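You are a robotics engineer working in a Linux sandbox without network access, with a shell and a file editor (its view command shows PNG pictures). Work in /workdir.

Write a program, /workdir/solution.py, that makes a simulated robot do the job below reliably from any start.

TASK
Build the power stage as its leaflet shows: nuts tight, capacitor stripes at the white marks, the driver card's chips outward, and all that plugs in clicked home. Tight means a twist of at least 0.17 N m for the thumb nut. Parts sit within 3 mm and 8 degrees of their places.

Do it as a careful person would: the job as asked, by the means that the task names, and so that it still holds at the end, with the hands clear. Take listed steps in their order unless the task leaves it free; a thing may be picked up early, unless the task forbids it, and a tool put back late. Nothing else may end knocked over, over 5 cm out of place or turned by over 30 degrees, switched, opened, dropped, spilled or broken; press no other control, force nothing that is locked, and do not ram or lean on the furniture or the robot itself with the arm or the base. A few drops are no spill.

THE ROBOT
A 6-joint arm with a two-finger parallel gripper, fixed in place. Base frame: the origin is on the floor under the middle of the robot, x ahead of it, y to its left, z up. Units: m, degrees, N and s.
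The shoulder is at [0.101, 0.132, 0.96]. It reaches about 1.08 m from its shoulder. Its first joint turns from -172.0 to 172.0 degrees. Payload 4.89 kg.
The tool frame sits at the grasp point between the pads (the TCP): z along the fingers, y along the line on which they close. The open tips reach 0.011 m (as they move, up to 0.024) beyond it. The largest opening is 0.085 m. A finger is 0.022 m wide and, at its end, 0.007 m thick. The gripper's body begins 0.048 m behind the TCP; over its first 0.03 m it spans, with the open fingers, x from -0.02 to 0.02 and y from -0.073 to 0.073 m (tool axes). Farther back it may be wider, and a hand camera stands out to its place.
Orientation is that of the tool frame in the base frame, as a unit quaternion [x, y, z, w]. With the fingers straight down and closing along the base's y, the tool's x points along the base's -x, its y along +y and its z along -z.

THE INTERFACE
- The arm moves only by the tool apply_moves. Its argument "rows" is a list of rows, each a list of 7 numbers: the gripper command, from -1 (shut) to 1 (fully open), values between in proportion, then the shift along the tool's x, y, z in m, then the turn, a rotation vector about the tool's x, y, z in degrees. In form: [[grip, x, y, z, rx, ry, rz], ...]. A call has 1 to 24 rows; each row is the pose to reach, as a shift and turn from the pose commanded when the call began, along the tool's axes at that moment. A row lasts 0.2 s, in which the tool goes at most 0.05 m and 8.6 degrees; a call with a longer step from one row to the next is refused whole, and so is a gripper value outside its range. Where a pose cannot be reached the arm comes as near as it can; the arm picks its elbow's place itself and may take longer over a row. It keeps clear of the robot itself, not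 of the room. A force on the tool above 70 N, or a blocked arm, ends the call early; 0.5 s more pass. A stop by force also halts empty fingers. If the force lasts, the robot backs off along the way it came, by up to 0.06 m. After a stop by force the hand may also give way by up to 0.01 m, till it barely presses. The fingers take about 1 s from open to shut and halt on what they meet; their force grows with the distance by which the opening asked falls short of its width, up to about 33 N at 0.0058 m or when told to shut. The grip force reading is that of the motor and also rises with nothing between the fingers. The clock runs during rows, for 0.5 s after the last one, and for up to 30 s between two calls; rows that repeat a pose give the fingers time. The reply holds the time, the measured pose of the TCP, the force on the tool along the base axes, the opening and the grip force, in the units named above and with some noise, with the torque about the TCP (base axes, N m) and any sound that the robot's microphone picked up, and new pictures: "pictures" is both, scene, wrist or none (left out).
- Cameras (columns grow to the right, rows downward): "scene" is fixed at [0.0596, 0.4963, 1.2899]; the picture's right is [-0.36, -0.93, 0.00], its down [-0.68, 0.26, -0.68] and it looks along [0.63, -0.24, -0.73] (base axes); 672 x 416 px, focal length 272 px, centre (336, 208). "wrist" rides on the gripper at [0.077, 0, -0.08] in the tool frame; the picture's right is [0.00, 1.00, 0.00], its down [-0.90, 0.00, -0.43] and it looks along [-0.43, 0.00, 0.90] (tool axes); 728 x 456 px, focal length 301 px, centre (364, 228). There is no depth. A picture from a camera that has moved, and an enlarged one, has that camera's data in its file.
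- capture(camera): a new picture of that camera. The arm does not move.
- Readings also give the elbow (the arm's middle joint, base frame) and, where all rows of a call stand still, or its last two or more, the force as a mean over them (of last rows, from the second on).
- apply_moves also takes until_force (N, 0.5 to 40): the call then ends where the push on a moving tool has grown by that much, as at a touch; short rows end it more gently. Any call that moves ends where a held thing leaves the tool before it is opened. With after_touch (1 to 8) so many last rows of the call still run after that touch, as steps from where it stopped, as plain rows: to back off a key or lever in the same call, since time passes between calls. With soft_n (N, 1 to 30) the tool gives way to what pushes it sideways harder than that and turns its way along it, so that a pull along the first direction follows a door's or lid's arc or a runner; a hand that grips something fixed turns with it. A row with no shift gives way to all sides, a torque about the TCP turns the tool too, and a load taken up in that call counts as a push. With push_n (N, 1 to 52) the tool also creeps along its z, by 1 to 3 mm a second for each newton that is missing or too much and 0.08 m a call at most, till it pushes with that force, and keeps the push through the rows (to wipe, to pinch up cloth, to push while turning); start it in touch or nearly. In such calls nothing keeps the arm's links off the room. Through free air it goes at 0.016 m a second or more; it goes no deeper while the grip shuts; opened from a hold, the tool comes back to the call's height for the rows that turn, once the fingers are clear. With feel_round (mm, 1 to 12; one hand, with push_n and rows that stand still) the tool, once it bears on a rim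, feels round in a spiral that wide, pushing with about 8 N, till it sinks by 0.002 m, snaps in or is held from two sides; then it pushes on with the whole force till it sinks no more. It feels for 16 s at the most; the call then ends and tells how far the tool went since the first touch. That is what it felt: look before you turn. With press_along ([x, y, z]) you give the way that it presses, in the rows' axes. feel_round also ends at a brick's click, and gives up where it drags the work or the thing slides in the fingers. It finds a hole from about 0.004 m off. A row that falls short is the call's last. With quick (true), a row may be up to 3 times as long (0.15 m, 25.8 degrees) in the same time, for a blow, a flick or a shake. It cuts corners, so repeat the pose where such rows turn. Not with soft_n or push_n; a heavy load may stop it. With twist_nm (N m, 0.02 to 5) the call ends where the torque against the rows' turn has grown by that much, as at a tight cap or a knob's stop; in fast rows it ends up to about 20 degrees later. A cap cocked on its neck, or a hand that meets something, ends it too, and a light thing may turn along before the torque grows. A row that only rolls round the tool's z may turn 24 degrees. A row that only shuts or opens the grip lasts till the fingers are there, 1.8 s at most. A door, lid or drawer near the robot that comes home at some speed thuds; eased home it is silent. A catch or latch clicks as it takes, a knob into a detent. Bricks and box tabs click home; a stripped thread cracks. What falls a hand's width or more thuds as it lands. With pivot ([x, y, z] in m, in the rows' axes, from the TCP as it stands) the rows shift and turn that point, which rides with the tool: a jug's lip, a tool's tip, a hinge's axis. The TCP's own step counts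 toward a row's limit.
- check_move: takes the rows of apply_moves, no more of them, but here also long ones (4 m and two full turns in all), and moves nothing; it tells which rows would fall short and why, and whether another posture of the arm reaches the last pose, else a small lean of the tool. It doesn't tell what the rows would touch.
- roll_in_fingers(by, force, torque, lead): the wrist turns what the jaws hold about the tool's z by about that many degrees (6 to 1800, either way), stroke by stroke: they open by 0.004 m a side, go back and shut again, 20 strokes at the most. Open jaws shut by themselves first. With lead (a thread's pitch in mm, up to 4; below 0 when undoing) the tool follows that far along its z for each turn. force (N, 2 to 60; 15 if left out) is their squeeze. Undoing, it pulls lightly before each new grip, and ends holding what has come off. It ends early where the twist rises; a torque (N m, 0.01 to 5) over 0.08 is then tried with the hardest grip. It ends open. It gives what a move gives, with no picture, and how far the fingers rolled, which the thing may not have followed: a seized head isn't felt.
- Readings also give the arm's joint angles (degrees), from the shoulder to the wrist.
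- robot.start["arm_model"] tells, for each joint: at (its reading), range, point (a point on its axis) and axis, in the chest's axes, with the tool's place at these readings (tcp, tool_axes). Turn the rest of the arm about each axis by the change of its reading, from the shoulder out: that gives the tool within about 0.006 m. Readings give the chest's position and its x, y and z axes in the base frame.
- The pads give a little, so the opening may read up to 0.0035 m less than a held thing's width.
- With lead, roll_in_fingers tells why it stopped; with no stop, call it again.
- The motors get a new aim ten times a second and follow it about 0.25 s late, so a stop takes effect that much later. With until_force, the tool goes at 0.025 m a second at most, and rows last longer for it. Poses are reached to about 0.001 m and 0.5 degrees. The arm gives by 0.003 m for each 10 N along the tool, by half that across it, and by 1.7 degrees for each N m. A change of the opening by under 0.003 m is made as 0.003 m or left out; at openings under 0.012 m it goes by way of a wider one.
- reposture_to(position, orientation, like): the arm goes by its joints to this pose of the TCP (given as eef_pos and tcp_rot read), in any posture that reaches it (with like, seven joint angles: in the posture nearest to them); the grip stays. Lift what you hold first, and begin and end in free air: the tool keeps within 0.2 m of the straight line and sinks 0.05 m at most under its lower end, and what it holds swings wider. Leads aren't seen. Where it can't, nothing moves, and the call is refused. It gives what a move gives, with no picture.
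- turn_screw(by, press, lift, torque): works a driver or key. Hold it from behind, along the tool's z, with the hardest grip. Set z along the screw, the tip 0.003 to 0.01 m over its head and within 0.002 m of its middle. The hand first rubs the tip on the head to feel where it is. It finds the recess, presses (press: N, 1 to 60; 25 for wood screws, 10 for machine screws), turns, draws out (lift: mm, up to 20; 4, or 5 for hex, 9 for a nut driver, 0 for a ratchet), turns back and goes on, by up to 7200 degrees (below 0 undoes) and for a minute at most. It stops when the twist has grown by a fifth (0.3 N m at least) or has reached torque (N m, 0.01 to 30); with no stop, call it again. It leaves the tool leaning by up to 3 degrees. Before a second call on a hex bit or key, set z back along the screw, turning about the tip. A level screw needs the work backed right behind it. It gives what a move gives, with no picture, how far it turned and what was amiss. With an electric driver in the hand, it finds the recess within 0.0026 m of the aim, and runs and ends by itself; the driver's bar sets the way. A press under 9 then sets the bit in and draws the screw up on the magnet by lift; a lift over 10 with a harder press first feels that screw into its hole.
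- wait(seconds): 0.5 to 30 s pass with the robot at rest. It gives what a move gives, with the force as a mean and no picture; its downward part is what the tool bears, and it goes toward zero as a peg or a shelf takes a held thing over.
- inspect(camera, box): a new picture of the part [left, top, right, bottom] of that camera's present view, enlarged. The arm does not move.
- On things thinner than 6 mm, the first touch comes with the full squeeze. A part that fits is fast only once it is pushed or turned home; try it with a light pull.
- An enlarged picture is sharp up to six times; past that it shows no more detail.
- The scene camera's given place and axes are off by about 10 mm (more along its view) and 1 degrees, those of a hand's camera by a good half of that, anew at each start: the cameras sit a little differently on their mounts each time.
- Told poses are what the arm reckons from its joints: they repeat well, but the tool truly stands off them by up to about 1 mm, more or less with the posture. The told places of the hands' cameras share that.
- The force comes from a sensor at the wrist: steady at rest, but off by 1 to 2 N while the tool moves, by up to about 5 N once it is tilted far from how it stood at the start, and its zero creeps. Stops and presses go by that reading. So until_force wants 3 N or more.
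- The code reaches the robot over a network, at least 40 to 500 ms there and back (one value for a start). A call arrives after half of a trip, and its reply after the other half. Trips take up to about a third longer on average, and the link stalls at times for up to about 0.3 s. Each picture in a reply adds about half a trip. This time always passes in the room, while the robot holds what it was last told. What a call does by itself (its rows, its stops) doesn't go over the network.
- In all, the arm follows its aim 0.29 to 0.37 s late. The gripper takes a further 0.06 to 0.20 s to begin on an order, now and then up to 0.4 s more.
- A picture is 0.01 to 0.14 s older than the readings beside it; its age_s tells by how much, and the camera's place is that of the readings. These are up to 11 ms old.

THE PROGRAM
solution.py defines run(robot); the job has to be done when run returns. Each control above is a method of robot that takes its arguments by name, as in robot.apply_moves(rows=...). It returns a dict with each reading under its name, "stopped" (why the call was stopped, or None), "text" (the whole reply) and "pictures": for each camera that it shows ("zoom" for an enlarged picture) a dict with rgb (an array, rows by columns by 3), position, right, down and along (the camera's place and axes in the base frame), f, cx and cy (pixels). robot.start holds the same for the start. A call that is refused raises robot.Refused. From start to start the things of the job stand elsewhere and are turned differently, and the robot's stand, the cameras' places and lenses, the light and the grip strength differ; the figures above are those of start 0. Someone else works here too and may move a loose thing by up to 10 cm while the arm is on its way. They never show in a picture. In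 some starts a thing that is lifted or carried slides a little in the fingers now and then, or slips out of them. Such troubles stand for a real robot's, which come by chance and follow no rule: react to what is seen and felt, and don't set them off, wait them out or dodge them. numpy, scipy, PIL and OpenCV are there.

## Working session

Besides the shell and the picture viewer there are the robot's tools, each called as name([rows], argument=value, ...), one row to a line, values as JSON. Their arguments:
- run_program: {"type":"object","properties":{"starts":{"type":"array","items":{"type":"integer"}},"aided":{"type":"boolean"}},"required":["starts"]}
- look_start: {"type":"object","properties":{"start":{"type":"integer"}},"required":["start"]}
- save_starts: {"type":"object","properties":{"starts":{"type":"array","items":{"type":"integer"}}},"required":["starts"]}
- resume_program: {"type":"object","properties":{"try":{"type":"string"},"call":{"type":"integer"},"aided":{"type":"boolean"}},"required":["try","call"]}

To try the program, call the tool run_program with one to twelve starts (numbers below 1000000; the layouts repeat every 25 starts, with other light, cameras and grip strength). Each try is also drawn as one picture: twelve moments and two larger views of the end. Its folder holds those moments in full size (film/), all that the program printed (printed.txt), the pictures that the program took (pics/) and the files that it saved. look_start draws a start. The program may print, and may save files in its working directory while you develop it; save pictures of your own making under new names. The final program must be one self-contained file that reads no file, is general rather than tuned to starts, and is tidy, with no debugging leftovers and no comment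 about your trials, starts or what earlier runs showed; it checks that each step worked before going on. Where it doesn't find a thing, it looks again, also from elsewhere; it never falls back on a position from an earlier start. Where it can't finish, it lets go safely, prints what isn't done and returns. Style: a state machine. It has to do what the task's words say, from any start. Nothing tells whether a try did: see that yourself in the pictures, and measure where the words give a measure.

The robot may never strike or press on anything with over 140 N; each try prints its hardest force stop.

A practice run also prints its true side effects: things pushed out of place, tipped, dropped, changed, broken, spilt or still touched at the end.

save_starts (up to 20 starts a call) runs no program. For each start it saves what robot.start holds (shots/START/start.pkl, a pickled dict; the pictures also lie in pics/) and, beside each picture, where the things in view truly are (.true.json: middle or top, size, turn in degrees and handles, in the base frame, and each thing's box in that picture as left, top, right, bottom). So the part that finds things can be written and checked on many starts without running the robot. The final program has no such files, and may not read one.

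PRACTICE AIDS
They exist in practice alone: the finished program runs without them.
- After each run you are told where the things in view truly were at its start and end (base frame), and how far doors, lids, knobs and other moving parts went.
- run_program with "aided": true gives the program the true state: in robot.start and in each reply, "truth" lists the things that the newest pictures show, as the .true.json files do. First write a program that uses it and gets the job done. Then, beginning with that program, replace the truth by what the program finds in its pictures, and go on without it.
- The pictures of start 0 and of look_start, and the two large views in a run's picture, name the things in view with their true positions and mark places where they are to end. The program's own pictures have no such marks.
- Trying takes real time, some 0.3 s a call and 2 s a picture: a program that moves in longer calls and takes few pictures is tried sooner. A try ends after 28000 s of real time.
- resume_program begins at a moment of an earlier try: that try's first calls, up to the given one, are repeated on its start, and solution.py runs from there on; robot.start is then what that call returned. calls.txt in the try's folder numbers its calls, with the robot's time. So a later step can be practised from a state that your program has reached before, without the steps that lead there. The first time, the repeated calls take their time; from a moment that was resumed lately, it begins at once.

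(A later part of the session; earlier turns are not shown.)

```bash
cd /workdir && cat src/i_plan.py; cat mk.py; ls dev
```

```text
# ---------------------------------------------------------------- planning a move

@dataclass(eq=False)
class Hold:
    """Two opposite faces of a part for the pads."""
    axis: np.ndarray  # the line on which the fingers close
    centre: tuple
    width: float
    bites: tuple      # how far the fingertips may reach past the centre, the best first
    cost: float = 0.0
    turns: tuple = range(0, 360, 10)  # of the fingers about that line
    flat: np.ndarray = None           # the normal of a thin part, whose edges the fingers reach by skimming what it lies on


def leaning(most, about=0):
    return [turn + lean for turn in (about, about + 180) for lean in range(-most, most + 1, 10)]


def round_holds(*measures):
    return [Hold(rot(Z, turn) @ X, *measures) for turn in range(0, 180, 10)]


BAR_HOLDS = [hold for x in (-30, 30) for hold in (Hold(X, (x, 0, 12), 24, (6.5, 3)), Hold(X, (x, 0, 16), 24, (2, 0, -2), 12),
                                                  Hold(Y, (x, 0, 12), 14, (6.5, 3), 25), Hold(Z, (x, 0, 10.1), 20.2, (4, 0), 30))]
BAR_HOLDS += [Hold(Z, (x, 0, 1.5), 3, (2, 0), 30 + abs(x)) for x in (0, -57, 57, -66, 66)]
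BAR_HOLDS += [Hold(Y, (x, 0, 1.5), 14, (4, 1), 50 + abs(x) / 2, leaning(10)) for x in range(-66, 67, 4)]
PLATE_HOLDS = [hold for y in (0, -12, 12, -24, 24, -38, 38)
               for hold in (Hold(X, (0, y, 1), 38, (4,), abs(y), leaning(20)),
                            Hold(X, (0, y, 1), 38, (-0.8,), 100 + abs(y), leaning(30), Z),
                            Hold(Z, (0, y, 1), 2, (0, -12), 200))]
HOLDS = {
    "plate": PLATE_HOLDS,
    "module": [Hold(X, (0, 0, 15), 33, (8, 4)), Hold(Y, (0, 0, 17), 62, (8, 4), 15), Hold(X, (0, 0, 2.5), 34, (6, 3), 40)],
    "nut": round_holds((0, 0, 35.5), 24.3, (7, 4, 2)) + round_holds((0, 0, 14), 10.8, (5,), 20, range(130, 231, 10))
    + round_holds((0, 0, 10), 10.8, (4, 2), 60, leaning(20, 90)),
    "red bar": BAR_HOLDS,
    "blue bar": BAR_HOLDS,
    "capacitor": round_holds((0, 0, 36), 35, (8, 4)) + round_holds((0, 0, 22), 35, (8, 4), 12) + [Hold(Z, (0, 0, 25), 50.3, (8, 4), 15)],
    "relay": [Hold(X, (0, 0, 20), 28, (7, 4, 1.5)), Hold(Y, (0, 0, 20), 22, (7, 4, 1.5), 4), Hold(Z, (0, 0, 15), 30, (6, 2), 4)]
    + [Hold(axis, (0, 0, 15), width, (-1, -4), 50) for axis, width in ((X, 28), (Y, 22), (Z, 30))],
    "transformer": [Hold(X, (0, 0, 40), 55.4, (10, 5)), Hold(X, (0, 0, 24), 55.4, (8, 4), 12), Hold(Y, (0, 0, 32), 42, (8, 4), 15),
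                    Hold(Z, (0, 0, 27.9), 55.8, (8, 4), 20), Hold(X, (0, 0, 30), 55.4, (-1,), 60), Hold(Y, (0, 0, 32), 42, (-2,), 60)],
    "card": [Hold(Y, (0, -1.5, 41), 5, (7, 3)), Hold(X, (0, 0, 38), 60, (6,), 60),
             Hold(X, (0, 0, 36), 60, (-0.8,), 100, leaning(60, 90), Y), Hold(Z, (0, 0, 26), 52, (-0.8,), 110, leaning(30, 90), Y)],
    "fan": [Hold(Y, (0, 0, 44), 60, (8, 4)), Hold(X, (0, 0, 50), 25, (5,), 5), Hold(Z, (0, 0, 30), 60, (8, 4), 5)],
}


def sits_in(part, seat, far=2.5, turn=7.0):
    gaps = [gap(part.T, pose(seat.place) @ S) for S in equivalents(seat.kind)]
    return part.kind == seat.kind and any(off < far and (angle(part.T[:3, 2], Z) if part.kind == "nut" else by) < turn for off, by in gaps)


def blocks(part, seat):
    """Whether a loose part lies in or over the seat, or where the fingers have to be."""
    points = apply(part.T, part.shape.cloud)
    return any(KINDS[seat.kind].shape.distance(points - seat.place - lift * Z).min() < 14 for lift in (12, 30))


@dataclass(eq=False)
class Grip:
    hold: Hold
    T: np.ndarray  # the tool in the part's frame
    cost: float


@lru_cache
def grips_for(kind):
    grips = []
    for hold in HOLDS[kind]:
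        for turn in hold.turns:
            along = inward = rot(hold.axis, turn) @ (X if hold.axis[2] else -Z)
            tcp = hold.centre - tip_reach(hold.width) * along
            if hold.flat is not None:
                inward, across = np.sign(along @ hold.flat) * hold.flat, np.cross(hold.axis, along)
                tcp -= 11 * np.sign(round(across @ inward, 6)) * across
            grips += [Grip(hold, pose(tcp + bite * inward, frame(side * hold.axis, along)), hold.cost + 8 * rank)
                      for rank, bite in enumerate(hold.bites) for side in (1, -1)]
    return grips


@lru_cache
def askew_grips(kind):
    """Grips that are not square to the part's faces."""
    grips = []
    for grip in grips_for(kind):
        pads = pose(grip.hold.centre, grip.T[:3, :3])
        grips += [Grip(grip.hold, pads @ pose(R=rot(axis, turn)) @ inv(pads) @ grip.T, grip.cost)
                  for axis in (X, Z) for turn in (-20, 20) if grip.hold.flat is None]
    return grips


def way_out(held, tool, opening, room, rng):
    """Tool poses that lift the held part with the sidestep and turn by which it best gets past what overhangs it."""
    middle = tool @ held.T @ pose(held.shape.middle)

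    def way(step):
        turned = shifted(middle @ twist(np.r_[0, 0, 0, step[3:] * 45 / held.shape.levers]), step[:3]) @ inv(middle) @ tool
        return [blend(tool, shifted(turned, 4 * Z), share) for share in (0.35, 0.7)] + [shifted(turned, up * Z) for up in range(4, 29, 3)]

    def friction(step):
        gaps = [(room.body_clearance(Body(held.shape, T @ held.T), 1.5, True), room.hand_clearance(T, opening, 1.5)) for T in way(step)]
        return np.square(1.5 - np.array(gaps)).sum() + 0.05 * np.linalg.norm(step)

    best = np.zeros(6)
    for spread in (3, 2, 1, 0.5):
        best = min([best, *(best + rng.normal(0, spread, (30, 6)) * (1, 1, 0.3, 2, 2, 2))], key=friction)
    return way(best)


@lru_cache(512)
def toppled(kind, *down):
    """The direction of a part that ends up down when it is let go with this one down."""
    corners = KINDS[kind].shape.corners - KINDS[kind].shape.middle
    for _ in range(1000):
        down = unit(down - 0.0004 * corners[np.argmax(corners @ down)])
    return down


def slant(T):
    """How far the fingers are from pointing straight down."""
    return float(np.degrees(np.arccos(np.clip(-T[2, 2], -1, 1))))


@dataclass
class Move:
    """Takes a part with a grip, from an opening of the fingers, and brings it to a pose."""
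    grip: Grip
    opening: float
    goal: np.ndarray
    seated: bool
    cost: float


class Planner:
    """Finds a move that mounts a part, or else one that sets it down in a handier way.

    It shuns the tool poses that have been tried. A part that is in the fingers already comes with its grip.
    """
    APPROACH, RELEASE = 45.0, 6.0

    def __init__(self, arm, stock, part, seat, tried=(), grip=None, least=0.8):
        self.arm, self.stock, self.part, self.seat, self.tried, self.grip = arm, stock, part, seat, tried, grip
        self.room, self.same, self.taken, self.least = stock.room(part), equivalents(part.kind), {}, least

    def reachable(self, T):
        return all(self.arm.reaches(at, self.room) for at in (T, backed(T, self.APPROACH), shifted(T, 30 * Z)))

    def way_in(self, T, opening, least):
        """The hand's clearance on its straight way to the pose."""
        clearance = 10.0
        for back in (0, 10, 25, self.APPROACH):
            clearance = min(clearance, self.room.hand_clearance(backed(T, back), opening))
            if clearance < least:
                break
        return clearance

    def take(self, grip, P):
        """The cost and the opening for taking the part at the pose P with the grip, or None."""
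        T, width, best, least = P @ grip.T, grip.hold.width, None, self.least if grip.hold.flat is None else 0.3
        if self.grip:
            return 0, width
        if not self.reachable(T):
            return None
        closed = self.room.hand_clearance(T, width)
        own = apply(inv(grip.T), self.part.shape.cloud)
        if closed < least or hand_distance(own, width)[2:].min() < 2:
            return None
        for spare, cost in ((14, 0), (8, 10), (5, 30)):
            opening = min(width + spare, OPEN)
            clearance = min(self.way_in(T, opening, least), hand_distance(own, opening).min())
            if clearance >= least:
                option = (cost + 8 * max(4 - clearance, 0) + 6 * max(2.5 - closed, 0), opening)
                best = min(best or option, option)
                if clearance > 3:
                    break
        return best

    def hover(self, grip, down):
        """How far above the ground the part has to be let go, with this direction of it down, for the hand to stay clear."""
        hand = apply(grip.T, np.vstack([hand_corners(grip.hold.width + wider) for wider in (0, self.RELEASE)]))
        return max((hand @ down).max() + 0.8 - (self.part.shape.corners @ down).max(), 0)

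    def leave(self, grip, goal):
        """The cost of letting go of the part at the goal, or None."""
        T = goal @ grip.T
        if not self.reachable(T):
            return None
        clearance = self.way_in(T, grip.hold.width + self.RELEASE, 0.4)
        return 6 * max(3 - clearance, 0) if clearance >= 0.4 else None

    def cheapest(self, P, options, seated, handy=lambda goal: True):
        """The best of the options (least cost, grip, possible goals) that brings the part from the pose P to a handy goal."""
        best = None
        for least, grip, goals in sorted(options, key=lambda option: option[0]):
            if best and least >= best.cost:
                break
            key = (grip, P.tobytes())
            if key not in self.taken:
                self.taken[key] = self.take(grip, P)
            if self.taken[key] is None or (best and least + self.taken[key][0] >= best.cost):
                continue
            for extra, goal in goals(grip):
                cost = least + self.taken[key][0] + extra
                if best and cost >= best.cost:
                    break
                leaving = self.leave(grip, goal)
                if leaving is not None and (not best or cost + leaving < best.cost) and handy(goal):
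                    best = Move(grip, self.taken[key][1], goal, seated, cost + leaving)
        return best

    def candidates(self, P, grips=grips_for):
        """The grips that come from above, with what each costs for the part at the pose P."""
        for grip in [self.grip] if self.grip else grips(self.part.kind):
            T = P @ grip.T
            if self.grip or T[2, 2] < -0.45:
                shunned = sum(np.linalg.norm(T[:3, 3] - old[:3, 3]) < 12 and gap(T, old)[1] < 20 for old in self.tried)
                if self.grip or shunned < 3:
                    yield grip, grip.cost + slant(T) ** 2 / 90 + 60 * abs(T[2, 1]) + 30 * shunned

    def mounting(self, P, steepest):
        """A move from the pose P to the seat, with the fingers no more than so far from upright there."""
        def goals(grip):
            poses = [pose(self.seat.place + (self.hover(grip, -S[2, :3]) if self.part.kind == "plate" else 0) * Z) @ S
                     for S in self.same if slant(S @ grip.T) <= steepest and (S @ grip.T)[2, 0] > -0.55]
            return sorted(((self.awkward(goal @ grip.T), goal) for goal in poses), key=lambda pair: pair[0])

        slants = lambda grip: min(slant(S @ grip.T) for S in (self.same[:1] if self.part.kind == "nut" else self.same))
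        options = [(cost + 0.8 * slants(grip), grip, goals) for grip, cost in self.candidates(P) if slants(grip) <= steepest]
        return self.cheapest(P, options, True)

    def awkward(self, T):
        """A cost for having the camera on the far side of the hand, or under it."""
        return 3 * (1 + T[:3, 0] @ self.arm.outward(T[:3, 3])) + 45 * (T[2, 0] < -0.55)

    @cached_property
    def spots(self):
        """Free places on the board, with a cost for being cramped, far from the part or the robot, near the edge, or used before."""
        grid = np.array([(x, y, 0.0) for x in range(-390, 391, 15) for y in range(-165, 96, 15)])
        things = self.room.points[self.room.points[:, 2] > 0.5]
        space = cKDTree(things[:, :2]).query(grid[:, :2])[0] - np.linalg.norm(self.part.shape.corners[:, :2], axis=1).max()
        reach = np.linalg.norm((apply(self.arm.station, grid) - self.arm.kinematics.origin)[:, :2], axis=1)
        cost = 0.8 * np.maximum(35 - space, 0) + 0.04 * np.linalg.norm(grid - self.part.centre, axis=1) + 0.2 * np.maximum(reach - 790, 0)
        cost += 0.3 * np.maximum(-120 - grid[:, 1], 0) + 40 * sum(np.linalg.norm(grid[:, :2] - T[:2, 3], axis=1) < 45 for T in self.tried)
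        spots = []
        for k in np.argsort(cost):
            if space[k] > 6 and ground_level(grid[k]) == 0 and all(np.linalg.norm(grid[k] - spot) > 40 for _, spot in spots):
                spots.append((cost[k], grid[k]))
        return spots[:10]

    def resting(self, grip, down):
        """Poses on the free places with this direction of the part down, each with its cost, the cheapest first."""
        R = frame(grip.hold.axis, -down).T
        corners = self.part.shape.corners @ R.T
        under = np.r_[(R @ self.part.shape.middle)[:2], corners[:, 2].min() - self.hover(grip, down)]
        poses = [(cost, pose(spot, rot(Z, turn)) @ pose(-under, R)) for cost, spot in self.spots for turn in range(0, 360, 20)]
        return sorted(((cost + self.awkward(goal @ grip.T), goal) for cost, goal in poses), key=lambda pair: pair[0])

    def setting(self, P, downs, handy=lambda goal: True, level=True):
        """A move from the pose P to a free place, with one of the grip's downs(grip) directions down, and the jaws level or not."""
        options, highest = [], 0 if level and self.part.kind not in ("plate", "card") else 12
        for grip, cost in self.candidates(P):
            for down in downs(grip):
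                lean, roll, tall = angle(grip.T[:3, 2], down), abs(down @ grip.hold.axis), np.ptp(self.part.shape.corners @ down)
                if lean < 76 and roll < (0.1 if level else 0.75) and (lean < 35 or grip.T[:3, 0] @ down < 0) and tall < 102:
                    hover = self.hover(grip, down)
                    if hover <= highest:
                        options.append((cost + lean ** 2 / 160 + 30 * roll + 3 * hover, grip, partial(self.resting, down=down)))
        return self.cheapest(P, options, False, handy)

    def forward(self, P):
        """A move from the pose P that mounts the part or stands it upright, or None."""
        stands = self.part.kind not in ("nut", "card")
        upright = np.unique(-SAME[self.part.kind][:, :, 2].round(), axis=0)
        move = None
        if self.seat and (self.grip or not stands or min(angle(P[:3, :3] @ down, -Z) for down in upright) < 35):
            move = self.mounting(P, 31 if stands else 61)
        return move or (self.setting(P, lambda grip: upright) if stands else None)

    def plan(self):
        """The move to make, or None: one that gets on, else one that lays the part down handily, else one that lets it topple.

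        Without a seat, the part is only to be put out of the way.
        """
        ahead, verdicts = Planner(self.arm, self.stock, self.part, self.seat, least=2.5), {}

        def handy(goal):
            if not 0.3 < -goal[:3, 2] @ self.arm.outward(goal[:3, 3]) < 0.9:
                return False
            if self.seat and len(verdicts) < 25 and goal.tobytes() not in verdicts:
                verdicts[goal.tobytes()] = ahead.forward(goal) is not None
            return verdicts.get(goal.tobytes(), True)

        def sideways(grip):
            downs = [s * side for s in (1, -1) for side in ([X, Y] if grip.hold.axis[2] else [np.cross(grip.hold.axis, Z)])]
            return [down for down in downs if toppled(kind, *down)[2] < 0.4]

        def tipping(tip):
            downs = [-P[:3, :3].T @ rot(Z, turn) @ rot(X, tip) @ Z for turn in range(0, 360, 30)]
            return [down for down in downs if toppled(kind, *down)[2] < 0.4 and toppled(kind, *down) @ P[2, :3] > -0.9]

        kind, P = self.part.kind, self.part.T
        move, stuck = self.forward(P), len(self.tried) % 4 == 3
        if not move and not stuck:
            move = self.setting(P, sideways, handy)
        cramped = self.room.body_clearance(self.part, standing=True) < 4
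        for tip in (105,) * stuck + ((0, 42, 75) if cramped else (75, 42, 0)):
            if not move:
                downs = tipping(tip) if tip else [-P[2, :3]]
                move = self.setting(P, lambda grip: downs, level=False)
        return move

    def snatch(self):
        """The last resort, or None: a move without a goal, which takes the part askew to put it aside."""
        for grip, cost in sorted(self.candidates(self.part.T, askew_grips), key=lambda pair: pair[1])[:4000]:
            taken = self.take(grip, self.part.T)
            if taken and taken[0] < 40:
                return Move(grip, taken[1], None, False, cost)
        return None
"""mk.py [final] [ck=027_start44:759,...] [stop=expr|kind] [patch=code] [extra=file]"""
import sys,glob,base64,re
a=dict(x.split('=',1) if '=' in x else (x,1) for x in sys.argv[1:])
s=''.join(open(f).read() for f in sorted(glob.glob('/workdir/src/*.py')))
if 'final' not in a:
    R={}
    for c in a['ck'].split(',') if 'ck' in a else ():
        r,n=c.split(':'); t=re.findall(rf'^#{n} t(\d+) ',open(f'/workdir/runs/{r}/log.txt').read(),re.M)[-1]
        R[int(t)]=base64.b64encode(open(f'/workdir/runs/{r}/ck{int(n):04d}.pkl','rb').read())
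    if a.get('stop')=='kind': a['stop']='s.seat.kind != s.first'; a['patch']='j.first=j.seat.kind;'+a.get('patch','')
    s+=f"\nRESUME={R!r}\nSTOP={a.get('stop')!r}\nPATCH={a.get('patch')!r}\nVERBOSE={'v' in a}\n"+open('/workdir/dev/hook.py').read()
    if 'extra' in a: s+='\n'+open(a['extra']).read()
compile(s,'solution.py','exec'); open('/workdir/solution.py','w').write(s)
ba.py
cal8.pkl
col.pkl
e1.py
e2.py
e3.py
ed.py
ends.py
exlib.py
f_sight.py
fit0.py
fitparts.py
fits.pkl
hook.py
lib.py
mont.py
ortho.py
stock1.pkl
stock11.pkl
stock14.pkl
stock18.pkl
stock19.pkl
stock2.pkl
stock4.pkl
stock6.pkl
stock8.pkl
stock9.pkl
t15.py
t39.py
t67.py
t_bri.py
t_cal.py
t_cap.py
t_ck.py
t_col.py
t_col2.py
t_drop.py
t_false.py
t_far.py
t_fb.py
t_fb2.py
t_find.py
t_hand.py
t_light.py
t_loc.py
t_marg.py
t_plan.py
t_rand.py
t_reach.py
t_relay.py
t_s2.py
t_seek.py
t_sight.py
t_stock.py
t_x.py
why.py
x_drop.py
x_fan.py
x_fan2.py
x_relay.py
```

```bash
cd /workdir && cat dev/hook.py; cat dev/lib.py; cat lg.py; cat dev/ed.py; cat dev/mont.py; sed -n 1,400p src/e_find.py
```

```text
# ======== development hooks
import pickle, time, os, builtins, traceback
np.set_printoptions(suppress=True, linewidth=200, precision=2)
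_log = open('log.txt', 'w', buffering=1)
def log(*a): builtins.print(*a, file=_log)
def print(*a):
    log('!!', *a)
    if str(a[0]).startswith(('Not done', 'The power', 'Traceback')): builtins.print(*a)
LIMIT = 1100
class Proxy:
    def __init__(s, r): s.r, s.start, s.Refused, s.n, s.arm = r, r.start, r.Refused, 0, None
    def __getattr__(s, name):
        def call(**k):
            s.n += 1
            if s.n > LIMIT: raise RuntimeError('call limit')
            out = getattr(s.r, name)(**k)
            if name not in ('inspect', 'capture') and s.arm is not None:
                opts = {a: b for a, b in k.items() if a not in ('rows', 'press_along')}
                extra = {a: b for a, b in out.items() if not a.startswith('stopped') and a not in ('stopped','text','t','eef_pos','tcp_rot','contact_force','mean force','wrist_torque','grip_width','gripper_force','joint angles','elbow','pictures','chest position','chest axes','truth',"joints allow a turn about the tool's z of")}
                p = apply(inv(s.arm.station), np.array(out['eef_pos']) * 1000)
                if opts or out['stopped'] or extra or np.linalg.norm(out['contact_force']) > 6:
                    log(f"   #{s.n} {name} {opts} p{p} F{s.arm.station[:3,:3].T @ out['contact_force']} w{out['grip_width']*1000:.1f} {(out['stopped'] or '').replace('the force on the tool changed by as much as', 'F')[:170]} {extra or ''}")
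                if name == 'roll_in_fingers' and VERBOSE: log(out['wrist_torque'], out['text'].split('1.0]]')[-1])
            return out
        return call
def _over(v, bs, name, depth=None):
    im = v.rgb.copy()
    for b in bs:
        for p in v.project(apply(b.T, Outline(v, b, depth).rows[:, :3]))[0]:
            cv2.circle(im, (int(p[0] * 16), int(p[1] * 16)), 10, (255, 0, 255), -1, cv2.LINE_AA, 4)
    cv2.imwrite(name, np.ascontiguousarray(im[::-1, ::-1, ::-1]))
def _pp(T): return f"{T[:3,3]} r{rotvec(T[:3,:3])}"
_picture = Arm.picture
def picture(s, *a, **k):
    v = _picture(s, *a, **k); s.last = v; v.n = s.robot.n
    with open('views.pkl', 'ab') as f: pickle.dump(dict(n=v.n, f=v.f, pr=v.principal, T=v.T, tool=s.tool, w=s.opening), f)
    return v
Arm.picture = picture
_sight = Job.sight
def sight(s, *a):
    before = s.held.T.copy()
    try: return _sight(s, *a)
    finally:
        d = s.held.T @ inv(before)
        log(f"   sight #{s.arm.last.n} moved {apply(s.held.T, s.held.shape.middle) - apply(before, s.held.shape.middle)} r{rotvec(d[:3,:3])} e{s.held.edges:.2f}")
        _over(s.arm.last, [Body(s.held.shape, s.arm.tool @ s.held.T)] + ([CHASSIS] if s.move.seated else []), f'o{s.arm.last.n:04d}.jpg')
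Job.sight = sight
_off = Job.seat_offset
def seat_offset(s, v):
    o = _off(s, v); log('   offset', o); return o
Job.seat_offset = seat_offset
_rate = Search.rate
def rate(s, part):
    Search.last = _rate(s, part); return part
Search.rate = rate
_seen = Job.seen
def seen(s, part, views, *a):
    out = _seen(s, part, views, *a); f = Search.last
    log(f"   seen {part.kind} #{views[-1].n} {'ok' if out else 'NO'} d{f.centre - part.centre} r{gap(f.T, part.T)[1]:.1f} e{f.edges:.2f} c{f.colour:.2f} a{f.area / f.shape.least_area:.2f}")
    if not out: _over(views[-1], [f], f'o{views[-1].n:04d}.jpg')
    return out
Job.seen = seen
_letgo = Job.let_go
def let_go(s, *a):
    if s.held is not None: log('   let go at', _pp(s.arm.tool @ s.held.T))
    return _letgo(s, *a)
Job.let_go = let_go
_settle = Arm.settle
def settle(s, T, *a):
    n = s.robot.n; _settle(s, T, *a); log(f'   settle x{s.robot.n - n} err {s.tool[:3,3] - T[:3,3]} {gap(s.tool, T)[1]:.2f}')
Arm.settle = settle
def _dump(j, state):
    d = {k: v for k, v in j.__dict__.items() if k not in ('robot', 'arm')}; d['views'] = []
    a = {k: v for k, v in j.arm.__dict__.items() if k not in ('robot', 'reply', 'last')}
    shapes = {id(k.shape): n for n, k in KINDS.items()}; shapes[id(LEAFLET)] = 'LEAFLET'
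    class P(pickle.Pickler):
        def persistent_id(s, o):
            if isinstance(o, Shape): return ('shape', shapes[id(o)])
            if isinstance(o, type) and globals().get(o.__name__) is o and o.__module__ == __name__: return ('class', o.__name__)
    with open(f'ck{j.robot.n:04d}.pkl', 'wb') as f: P(f).dump((state.name, d, a, j.robot.n, j.robot.start['arm_model']))
def _load(data):
    import io
    class U(pickle.Unpickler):
        def persistent_load(s, p): return KINDS[p[1]].shape if p[0] == 'shape' and p[1] in KINDS else globals()[p[1]]
    return U(io.BytesIO(data)).load()
_step = Job.step
def step(s, state):
    if state.name not in ('FIND_BENCH', 'CALIBRATE'):
        try: _dump(s, state)
        except Exception as e: log('dump failed', e)
    log(f"#{s.robot.n} t{s.arm.reply.get('t', 0):.0f} {state.name} {s.seat.kind if s.seat else ''}")
    if STOP and s.seat and eval(STOP): return None
    t0 = time.process_time(); nxt = _step(s, state); t0 = time.process_time() - t0
    if t0 > 20: log(f'   cpu {t0:.0f}')
    if state.name == 'INSERT' and s.held: log(f'   height {s.height():.1f}')
    if state.name == 'CALIBRATE': log('   station', s.arm.station.tolist(), 'mount', _pp(s.arm.mount))
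    if state.name in ('SURVEY', 'SEARCH'): log('   ', '; '.join(f'{p.kind} {p.centre.round()} {angle(p.T[:3,2],Z):.0f}' for p in s.stock.loose), [k for k in KINDS if s.stock.missing(k)])
    if state.name == 'LOCATE' and nxt is State.GRASP and s.move.goal is None: log('   snatch', s.part.centre, s.move.grip.hold.width, slant(s.part.T @ s.move.grip.T))
    elif state.name == 'LOCATE' and nxt is State.GRASP:
        p, m = s.part, s.move
        log(f'   {p.kind} {p.centre} tilt {angle(p.T[:3,2],Z):.1f} e{p.edges:.2f} c{p.colour:.2f} -> w{m.grip.hold.width} o{m.opening:.0f} {slant(p.T@m.grip.T):.0f}>{slant(m.goal@m.grip.T):.0f} cost {m.cost:.0f} goal {m.goal[:3,3]}')
    if state.name == 'GRASP' and s.held: log(f'   w{s.arm.opening} held {_pp(s.held.T @ s.move.grip.T)} at {s.part.centre}')
    return nxt
Job.step = step
def run(robot):
    r = Proxy(robot); state = State.FIND_BENCH
    if RESUME:
        import base64
        name, d, a, r.n, model = _load(base64.b64decode(RESUME[min(RESUME, key=lambda t: abs(t - robot.start['t']))]))
        j = Job.__new__(Job); j.__dict__.update(d); j.robot = r; j.arm = Arm.__new__(Arm); j.arm.__dict__.update(a); j.arm.robot = r; j.arm.reply = robot.start
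        r.start = dict(robot.start, arm_model=model); state = State[name]
        if PATCH: exec(PATCH, globals(), dict(j=j))
    else: j = Job(r)
    r.arm = j.arm
    try: j.run(state)
    except Exception: print(traceback.format_exc())
import os; os.environ["OMP_NUM_THREADS"]=os.environ["OPENBLAS_NUM_THREADS"]="1"
import glob,pickle,sys,time,os
for _f in sorted(glob.glob('/workdir/src/*.py')): exec(compile(open(_f).read(),_f,'exec'))
from PIL import Image
sys.path.insert(0,'/workdir/dev')
from mont import mont
np.set_printoptions(suppress=True,linewidth=170,precision=3)
RUNS=(0,2,3,4,5,7,8,9,13,15,16,17)
def over(v,bs,depth=None,sc=1,col=(255,0,255)):
    im=cv2.resize(v.rgb,None,fx=sc,fy=sc,interpolation=cv2.INTER_CUBIC)
    for b in bs:
        for p in v.project(apply(b.T,Outline(v,b,depth).rows[:,:3]))[0]: cv2.circle(im,(int(((p[0]+.5)*sc-.5)*16),int(((p[1]+.5)*sc-.5)*16)),14,col,-1,cv2.LINE_AA,4)
    return np.ascontiguousarray(im[::-1,::-1])
def ortho(v,o,ex,ey,xr,yr,res=5,tick=10):
    xs=np.arange(xr[0],xr[1],1/res); ys=np.arange(yr[1],yr[0],-1/res)
    P=np.array(o)+xs[None,:,None]*np.array(ex)+ys[:,None,None]*np.array(ey)
    uv=v.project(P)[0].astype(np.float32)
    im=cv2.remap(v.rgb,uv[...,0],uv[...,1],cv2.INTER_CUBIC)
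    ov=im.copy()
    for x in range(int(np.ceil(xr[0]/tick))*tick,int(xr[1]),tick):
        k=round((x-xr[0])*res); cv2.line(ov,(k,0),(k,im.shape[0]),(255,0,255),1); cv2.putText(im,str(x),(k+2,11),0,.4,(255,255,0),1); cv2.putText(ov,str(x),(k+2,11),0,.4,(255,255,0),1)
    for y in range(int(np.ceil(yr[0]/tick))*tick,int(yr[1]),tick):
        k=round((yr[1]-y)*res); cv2.line(ov,(0,k),(im.shape[1],k),(255,0,255),1); cv2.putText(im,str(y),(2,k-2),0,.4,(255,255,0),1); cv2.putText(ov,str(y),(2,k-2),0,.4,(255,255,0),1)
    return cv2.addWeighted(im,.6,ov,.4,0)
def load(n):
    S=pickle.load(open(f'/workdir/runs/008_start{n}/shots.pkl','rb')); st,m=pickle.load(open('/workdir/dev/cal8.pkl','rb'))[n]; V=[]
    for s in S:
        v=View(s); v.T=inv(st)@v.told@m; v.tag=s['tag']; v.tool=inv(st)@pose(np.array(s['eef'])*1000,Rotation.from_quat(s['rot']).as_matrix()); V.append(v)
    return V,[(t['name'],apply(inv(st),np.array(t['centre'])*1000),wrap(t['yaw']-heading(st[:3,0])),t['tilt']) for t in S[0]['start']]
KN=['plate','module','plate','module','fan','nut','nut','nut','nut','red bar','blue bar','capacitor','capacitor','capacitor','transformer','relay']
def mkview(s):
    v=View.__new__(View); v.rgb=s['rgb']; v.f=s['f']; v.principal=s['pr']; v.size=np.array(v.rgb.shape[1::-1]); v.T=v.told=s['T']; v.likelihood=None
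    v.hand=[Body(fingers_shape(s['w']),s['tool'])]; v.tool=s['tool']; return v
NAME={'pink insulator plate':'plate','white switching module':'module','small square fan':'fan','thumb nut':'nut','red bus bar':'red bar','blue bus bar':'blue bar','striped capacitor':'capacitor','main transformer':'transformer','orange start relay':'relay'}
def ck(f):
    import io
    class U(pickle.Unpickler):
        def persistent_load(s, p): return KINDS[p[1]].shape if p[0] == 'shape' and p[1] in KINDS else globals()[p[1]]
    name,d,a,n,model=U(open(glob.glob(f)[0],'rb')).load()
    j=Job.__new__(Job); j.__dict__.update(d); j.arm=Arm.__new__(Arm); j.arm.__dict__.update(a); j.arm.kinematics=Kinematics(dict(arm_model=model,**{'chest position':[0,0,.96]})); k=j.stock.__dict__.setdefault("skyline",Skyline()); j.stock.skyline=Skyline(inv(k.back) if k.half<300 else None); return j
def views(run):
    r='/workdir/runs/'+run; f=open(r+'/views.pkl','rb'); out={}; L=[]
    while True:
        try: L.append(pickle.load(f))
        except EOFError: break
    P=sorted(glob.glob(r+'/pics/*_zoom.png'),key=lambda p:int(os.path.basename(p).split('_')[0]))[-len(L):]
    class D(dict):
        def __getitem__(s,n):
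            d,p=dict.__getitem__(s,n); d['rgb']=np.array(Image.open(p).convert('RGB')); return mkview(d)
    return D({d['n']:(d,p) for d,p in zip(L,P)})
def wrap(a): return (a + 180) % 360 - 180
"""lg.py RUN from to [all]: log excerpt"""
import sys,glob,re
r=glob.glob(f'/workdir/runs/{sys.argv[1]}')[0]; a,b=int(sys.argv[2]),int(sys.argv[3]); n=0
for l in open(r+'/log.txt').read().splitlines():
    m=re.match(r'#(\d+)',l)
    if m: n=int(m[1])
    if a<=n<=b:
        if len(sys.argv)<5 and ('settle' in l or 'CHOOSE' in l or (re.search(r"until_force': (7|10)}",l) and 'stopped' not in l)): continue
        l=re.sub(r"; the commanded pose.*?($|\{)",r" \1",l).replace('apply_moves ','').replace("'until_force'",'uf').replace('stopped in row','row')
        l=re.sub(r", 'press_along': \[.*?\]",'',l)
        print(re.sub(r' +',' ',l)[:250])
def sub(f,a,b,n=1):
    f='/workdir/'+f; s=open(f).read(); assert s.count(a)>=1,(f,a); open(f,'w').write(s.replace(a,b) if n==0 else s.replace(a,b,n))
A,B,C,D,E,F,G,H,I,J=['src/'+n+'.py' for n in 'a_geom b_shapes c_models d_vision e_find f_hand g_arm h_eyes i_plan j_job'.split()]
import sys,pickle,numpy as np,cv2
from PIL import Image
def mont(ims,cols,out,scale=1.0):
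    h=max(i.shape[0] for i in ims); w=max(i.shape[1] for i in ims)
    ims=[np.pad(i,((0,h-i.shape[0]),(0,w-i.shape[1]),(0,0))) for i in ims]
    while len(ims)%cols: ims.append(ims[0]*0)
    m=np.vstack([np.hstack(ims[i:i+cols]) for i in range(0,len(ims),cols)])
    if scale!=1: m=cv2.resize(m,None,fx=scale,fy=scale,interpolation=cv2.INTER_AREA)
    Image.fromarray(m).save(out)
if __name__=='__main__':
    S=pickle.load(open(sys.argv[1],'rb')); idx=eval(sys.argv[2])
    mont([np.ascontiguousarray(S[i]['rgb'][::-1,::-1]) for i in idx],int(sys.argv[3]),'pics/m.png',float(sys.argv[4]) if len(sys.argv)>4 else 1)


# ---------------------------------------------------------------- fitting by colour

SHADES = 44


def shade_cells(rgb):
    """Index into a table over all colours, with finer steps in the dark."""
    cell = (np.clip(rgb / 256, 0, 0.999) ** 0.75 * SHADES).astype(int)
    return (cell[..., 0] * SHADES + cell[..., 1]) * SHADES + cell[..., 2]


def colour_table(light):
    """How likely each cell is for each colour, under a light that scales red, green and blue.

    Faces in the shade take on the tint of the board, and glare that of the sky.
    """
    rng, table, count = np.random.default_rng(0), [], 20000
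    shade, tint = rng.normal(size=(count, 1)), np.exp(rng.normal(0, 0.015, (count, 3)))
    glare, wash = rng.exponential(1, (count, 1)) * (0.9, 1, 1.1) ** rng.random((count, 1)), rng.random((count, 1))
    shaded = tint * (0.84, 0.8, 0.66) ** np.maximum(rng.uniform(-1, 1, (count, 1)), 0)
    for name, (*rgb, spread, sheen) in COLOURS.items():
        matte = rgb * (tint if name in ("board", "table") else shaded) * np.maximum(1 + spread * shade, 0.1)
        drawn = np.hypot(matte, sheen * glare) * light
        top = drawn.max(1, keepdims=True)
        drawn += (top - drawn) * np.clip((top - 163) / 320, 0, 1) * wash
        drawn = np.minimum(drawn, 203 + 52 * np.tanh(np.maximum(drawn - 203, 0) / 52))
        counts = np.bincount(shade_cells(drawn), minlength=SHADES ** 3).astype(np.float32) / count
        table.append(ndimage.gaussian_filter(counts.reshape((SHADES,) * 3), 0.7).ravel())
    table[COLOUR_INDEX["other"]] = np.mean(table[1:], axis=0)
    return np.column_stack(table) + 1e-7


def lighting(rgb, expected):
    """The light in a picture, judged by the known surfaces in it."""
    ratios = [rgb[expected == COLOUR_INDEX["board"]] / (150, 143, 120), rgb[expected == COLOUR_INDEX["table"]] / (77, 105, 138)]
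    if sum(map(len, ratios)) < 1500:
        ratios.append(rgb[expected == COLOUR_INDEX["metal"]] / (170, 171, 170))
    ratios = np.vstack(ratios) + 0.01
    level = ratios.mean(1)
    plain = np.abs(np.log(ratios / level[:, None])).max(1) < 0.15
    if plain.sum() < 200:
        return np.ones(3)
    return np.median(ratios[plain] / level[plain, None], axis=0) * np.percentile(level[plain], 60)


class Evidence:
    """For each pixel of a view, how much better each colour explains it than the known bodies do."""

    def __init__(self, view, known):
        self.view = view
        self.depth, expected = view.render(known)
        if view.likelihood is None:
            rgb = cv2.resize(view.rgb, expected.shape[::-1], interpolation=cv2.INTER_AREA)
            view.likelihood = colour_table(lighting(rgb, expected))[shade_cells(rgb)]
        prior = cv2.blur(np.eye(len(COLOURS), dtype=np.float32)[expected], (3, 3)) + 0.01
        self.gain = np.clip(np.log(view.likelihood / (prior * view.likelihood).sum(2, keepdims=True)), -3, 3)
< truncated lines 254-295 >
...self.half = (pose(-145 * Y), 300) if foot is None else (inv(foot), LEAFLET_HALF + 10)
        self.leaflet = [] if foot is None else [Body(LEAFLET, foot)]

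    def __call__(self, points):
        x, y, local = points[..., 0], points[..., 1], apply(self.back, points)
        leaflet = (np.abs(local[..., 0]) < self.half) * np.minimum(LEAFLET_SLOPE * (local[..., 1] + 6), 340) + TABLE_TOP
        cloths = np.where(y > 200, np.where(x < 0, 110, 40), np.where(x < -512, 45, TABLE_TOP))
        return np.maximum(ground_level(points), np.maximum(leaflet, cloths))

    def bears(self, place):
        """Whether a part could lie at the place, on the table and in the open."""
        return abs(place[0]) < 745 and TABLE_EDGE + 6 < place[1] < 300 and self(place) <= max(place[2], ground_level(place))


def perch_level(bodies):
    """A function like ground_level that tells how high these bodies may prop up a part that has fallen on them."""
    cells = lambda points: tuple(np.clip((points[..., k] / 4 + half).astype(int), 0, 2 * half) for k, half in enumerate((60, 35)))
    heights, cloud = np.full((121, 71), TABLE_TOP), np.vstack([apply(body.T, body.shape.cloud) for body in bodies])
    np.maximum.at(heights, cells(cloud), cloud[:, 2])
    heights = ndimage.maximum_filter(heights, 11)
    return lambda points: np.maximum(ground_level(points), heights[cells(points)])


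def clearances(shape, R, p, *levels):
    """How far the shape floats over each of the levels, at each of the poses."""
    points = shape.corners[::1 + len(shape.corners) // 40] @ R.transpose(0, 2, 1) + p[:, None]
    return np.array([(points[..., 2] - level(points)).min(1) for level in levels])


SIDES = np.array([rot(X, a) for a in QUARTERS] + [rot(Y, a) for a in (90, -90)])


def label_contrast(T, views):
    """How much paler the middle of a relay's top is than its border; None where no view shows that end."""
    facing = [unit(view.eye - apply(T, 30 * Z)) @ T[:3, 2] for view in views]
    if max(facing) < 0.22:
        return None
    view, along = views[int(np.argmax(facing))], np.linspace(-1, 1, 11)
    inner, outer = [[(9 * a, s * y, 30) for a in along for s in (-1, 1)] + [(s * x, 5.6 * a, 30) for a in along for s in (-1, 1)]
                    for x, y in ((9, 5.6), (11.8, 8.6))]
    shades = cv2.remap(view.features, view.project(apply(T, [inner, outer]))[0].astype(np.float32), None, cv2.INTER_LINEAR)
    return float(np.median((shades[0] - shades[1]) @ (1, -1, 0)))


def stripe_turn(part, views):
    """The turn about a capacitor's axis that brings its stripe to where the views show it on its top, if they do."""
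    turns, blueness = np.arange(-70, 71), []
    ring = apply(part.T, [[(r * np.cos(a), r * np.sin(a), 50.2) for a in np.radians(turns)] for r in (14.6, 15.2, 15.8)])
    for view in views if part.kind == "capacitor" else ():
        pixels = view.project(ring)[0].astype(np.float32)
        if unit(view.eye - ring[1, 70]) @ part.T[:3, 2] > 0.4 and view.shows(pixels).all():
            blueness.append(cv2.remap(view.features, pixels, None, cv2.INTER_LINEAR).mean(0) @ (0, -1, 1))
    if not blueness:
        return np.eye(4)
    rise = np.convolve(np.mean(blueness, axis=0), np.repeat([1, 0, -1], (7, 1, 7)) / 7, "valid")
    weaker, both = np.minimum(-rise[:-32], rise[32:]), rise[32:] - rise[:-32]
    return pose(R=rot(Z, turns[23 + np.argmax(both + weaker)] if weaker.max() > 0.15 else 0))


class Search:
    """Fits one kind of part to the evidence of a few views."""

    def __init__(self, kind, evidence, stock):
        self.kind, self.shape, self.evidence = kind, KINDS[kind].shape, evidence
        self.perch, self.skyline = perch_level([CHASSIS, *stock.mounted]), stock.skyline
        self.seats = [seat for seat in SEATS
                      if seat.kind == kind and not any(np.allclose(part.T[:3, 3], seat.place) for part in stock.mounted)]
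        self.views, self.depths = [e.view for e in evidence], [e.depth for e in evidence]
        self.rng = np.random.default_rng(0)

    def merit(self, R, p, focus, count=2000):
        evidence, area = np.sum([e.weigh(self.shape, R, p, count, focus) for e in self.evidence], axis=0)
        lift, afloat = clearances(self.shape, R, p, ground_level, self.perch)
        return evidence - area * np.minimum(0.03 * np.maximum(afloat - 9, 0) + 0.1 * np.maximum(-lift - 2, 0), 0.8), area

    def promises(self, part):
        return self.merit(part.T[None, :3, :3], part.T[None, :3, 3], part.centre)[0][0] > 0

    def seated(self):
        """Parts that have fallen into a free seat, as far as the colours suggest any."""
        parts = [Part(self.kind, pose(seat.place + lift * Z)) for seat in self.seats for lift in (seat.rest, seat.lead)]
        return [part for part in parts if self.promises(part)]

    def seeds(self):
        """Places worth a search, each with the view that shows it, the likeliest first."""
        found = [(1.5, part.centre, max(self.views, key=lambda view: view.margin(part.centre))) for part in self.seated()]
        seeds = []
        for e in self.evidence:
            for strength, pixel in e.blobs(*KINDS[self.kind].mark):
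                behind = e.view.eye + e.view.rays(pixel) * lookup(e.depth, pixel)
                place = e.view.on_level(pixel, np.clip(behind[2], TABLE_TOP, 80) + 15)
                found.append((strength * (0.2 if astray(place) else 1) + 0.002 * min(e.view.margin(place), 100), place, e.view))
        for _, place, view in sorted(found, key=lambda f: -f[0]):
            if self.skyline.bears(place) and all(np.linalg.norm(place - other) > 18 for other, _ in seeds):
                seeds.append((place, view))
        return seeds

    def climb(self, R, centre, focus, schedule, level=False):
        """Improves the best of the poses by ever smaller random steps, or only by slides if level; the best comes first."""
        middle, rng = self.shape.middle, self.rng
        for keep, children, step, count in schedule:
            R, centre = np.repeat(R[:keep], children, 0), np.repeat(centre[:keep], children, 0)
            size = step * rng.random((len(R), 1)) * (np.arange(len(R))[:, None] % children > 0)
            turn, shift = rng.normal(size=(2, len(R), 3)) * size * (rng.random((2, len(R), 3)) < 0.6)
            if level:
                R = Rotation.from_rotvec(turn * Z * 1.5 / self.shape.radius).as_matrix() @ R
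            else:
                R = R @ Rotation.from_rotvec(turn * 1.5 / np.maximum(self.shape.levers, 12)).as_matrix()
            centre = centre + shift * (1, 1, not level)
            merit = self.merit(R, centre - R @ middle, focus, count)[0].reshape(-1, children)
            best = (merit.argmax(1) + np.arange(len(merit)) * children)[np.argsort(-merit.max(1))]
            R, centre = R[best], centre[best]
        return R, centre

    def parts(self, R, centre):
        return [Part(self.kind, pose(c - r @ self.shape.middle, r)) for r, c in zip(R, centre)]

    def scatter(self, R, place):
        """Centres that put the turned shape on the ground or a perch where the first view shows the place; the best comes first."""
        rng, shape = self.rng, self.shape
        marked = shape.skin[0][np.isin(shape.skin[2], [COLOUR_INDEX[c] for c in KINDS[self.kind].mark[0]])]
        anchor = 0.7 * marked[rng.integers(0, len(marked), len(R))] + 0.3 * marked.mean(0)
        p = place + rng.normal(0, 3, (len(R), 3)) - np.einsum("nij,nj->ni", R, anchor)
        ray, perched = unit(place - self.views[0].eye), np.clip(rng.uniform(-0.9, 1.2, len(R)), 0, 1)
        lift = lambda p: ((1 - perched, perched) * clearances(shape, R, p, ground_level, self.perch)).sum(0)
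        p -= np.clip(lift(p), -55, 55)[:, None] * ray / ray[2]
        p[:, 2] -= lift(p)
        order = np.argsort(-self.merit(R, p, place, 160)[0])
        return R[order], (p + R @ shape.middle)[order]

    def rough(self, place):
        """Parts near the place that suit the colours, lying on each of their sides or askew, the best first."""
        def spin(count, lean):
            angles = np.column_stack([self.rng.uniform(0, 7, count), self.rng.normal(0, lean, count), self.rng.uniform(0, 7, count)])
            return Rotation.from_euler("ZXZ", angles).as_matrix()

        found = [self.climb(*self.scatter(spin(400, 0) @ side, place), place, [(8, 10, 6, 160)] * 2 + [(3, 16, 4, 300)] * 2, True)
                 for side in SIDES]
        askew = self.scatter(spin(1000, 0.25) @ SIDES[self.rng.integers(0, 6, 1000)], place)
        askew = self.climb(*askew, place, [(24, 10, 6, 160)] * 3 + [(8, 16, 4, 300)] * 2)
        R, centre = (np.concatenate([best[k][:1] for best in found] + [askew[k][:2]]) for k in (0, 1))
        return self.parts(*self.climb(R, centre, place, [(8, 16, 3, 300)] * 2 + [(6, 16, 2, 600)] * 2))

    def grain(self, part):
        return max(view.grain(part.centre) for view in self.views)

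    def refine(self, part, reaches=(2.5, 2, 1.5, 1.5, 1, 1, 0.7, 0.5), prior=None):
        fit_edges(part, self.views, self.depths, np.maximum(reaches, 0.75 * self.grain(part)), prior)
        return self.rate(part)

    def rate(self, part):
        """Notes on the part the share of its edges that are met and how well its colours agree."""
        grain = self.grain(part)
        part.edges = fit_edges(Body(self.shape, part.T), self.views, self.depths, (max(0.7, 1.1 * grain),))
        merit, area = self.merit(part.T[None, :3, :3], part.T[None, :3, 3], part.centre)
        part.area, part.colour = area[0], merit[0] / max(area[0], 1)
        length = sum(len(Outline(e.view, part, e.depth).rows) for e in self.evidence) * self.shape.step
        corners = apply(part.T, self.shape.corners)
        part.sunk = (ground_level(corners, -8) - corners[:, 2]).max() > 3 + 5 * grain
        part.score = merit[0] + (part.edges - 0.4) * 24 * length - 3 * area[0] * part.sunk
        return part

    def best_of(self, parts, *reaches):
        return max((self.refine(part, *reaches) for part in parts), key=lambda part: part.score)

    def polish(self, part):
        """The best fit among the part's pose and those that could be mistaken for it."""
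        R, centre = part.T[:3, :3] @ KINDS[self.kind].lookalikes, part.centre
        rivals = self.parts(*self.climb(R, np.tile(centre, (len(R), 1)), centre, [(len(R), 16, 2, 600)] * 3))
        part = self.best_of([part, *rivals])
        if part.edges < 0.85:
            tipped = [part.T[:3, :3] @ rot(axis, a) for axis in (X, Y, Z) for a in (-20, 20)]
            part = self.best_of([part] + self.parts(tipped, [part.centre] * len(tipped)))
        part.T = max((part.T @ S for S in equivalents(self.kind)), key=lambda T: round(T[2, 2], 3))
        return self.label_up(part) if self.kind == "relay" else part

    def label_up(self, relay):
        """The relay turned so that its top is the end that bears the label."""
        poses = [relay.T @ pose(15 * Z, rot(Y, quarter)) @ pose(-15 * Z) for quarter in QUARTERS]
        contrasts = [label_contrast(T, self.views) for T in poses]
        plainest = int(np.argmax([contrast or 0 for contrast in contrasts]))
        if (contrasts[plainest] or 0) > 0.08:
            return self.refine(Part("relay", poses[plainest]))
        return relay if contrasts[0] is None else self.refine(Part("relay", poses[2]))

    def find(self, place):
        """The part near the place, or None."""
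        parts = [part for part in self.seated() if np.linalg.norm(part.centre - place) < 50] + self.rough(place)
        if not self.promises(parts[0]):
            return None
        part = self.best_of(parts, (3, 3, 2, 1.5, 1, 1))
        if part.edges < 0.25 or part.colour < 0:
            return None
        part = self.polish(part)
        return part if part.plain and self.skyline.bears(part.centre) else None


def astray(place):
    """Whether a place is so far from the board that what seems to lie there may well be something else."""
    return not (-500 < place[0] < 560 and -225 < place[1] < 160)


class Stock:
    """The parts that lie loose and those that are mounted, as the pictures last showed them."""

    def __init__(self, loose=(), mounted=(), skyline=Skyline()):
        self.loose, self.mounted, self.doubted, self.skyline = list(loose), list(mounted), [], skyline

    def bodies(self, without=None):
        return [body for body in (BENCH, CHASSIS, *self.mounted, *self.loose) if body is not without]

    def room(self, without=None):
        return Room(self.bodies(without), self.skyline)

    def missing(self, kind):
        known = [part for part in self.loose + self.mounted if not astray(part.centre)]
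        return sum(seat.kind == kind for seat in SEATS) - sum(part.kind == kind for part in known)

    def doubts(self, part):
        """How often a close look has failed to show such a part there."""
        return sum(other.kind == part.kind and np.linalg.norm(other.centre - part.centre) < 25 for other in self.doubted)

    def search(self, kind, views, without=None):
        return Search(kind, [Evidence(view, self.bodies(without) + self.skyline.leaflet) for view in views], self)

    def confirm(self, part, views):
        """Fits a loose part anew where the views show it, and strikes it off if it is no longer there."""
        views = [view for view in views if view.frames(part)]
        if not views:
            return
        prior = (part.T, springs((9, 9, 0.2), (9, 9, 9))) if len(views) == 1 else None
        fresh = self.search(part.kind, views, part).refine(Part(part.kind, part.T), (3, 3, 2, 1.5, 1, 1, 0.7, 0.5), prior)
        if not fresh.plain and fresh.area > 0.5 * len(views) * part.shape.least_area:
            self.loose.remove(part)
        elif fresh.plain and (len(views) > 1 or np.linalg.norm(fresh.centre - part.centre) > 3):
            part.T = fresh.T

    def seek(self, kind, views):
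        """Looks for those parts of a kind that are not accounted for."""
        search, failures = self.search(kind, views), 0
        for place, view in search.seeds():
            if any(part.distance(place[None])[0] < 4 for part in self.loose if part.kind == kind):
                continue
            showing = sorted(search.evidence, key=lambda e: (e.view is not view, -e.view.margin(place)))
            part = Search(kind, showing[:1] + [e for e in showing[1:3] if e.view.margin(place) > -10], self).find(place)
            if part and self.doubts(part) < 2 and all(other.distance(part.centre[None])[0] > 1 for other in self.loose + self.mounted):
                self.loose.append(part)
                search = self.search(kind, views)
            else:
                failures += 1
            if self.missing(kind) <= 0 or failures > 7:
                return

    def update(self, views, fresh=None):
        for part in [part for part in self.loose if part is not fresh]:
            self.confirm(part, views)
        for kind in KINDS:
            if self.missing(kind) > 0:
                self.seek(kind, views)
```

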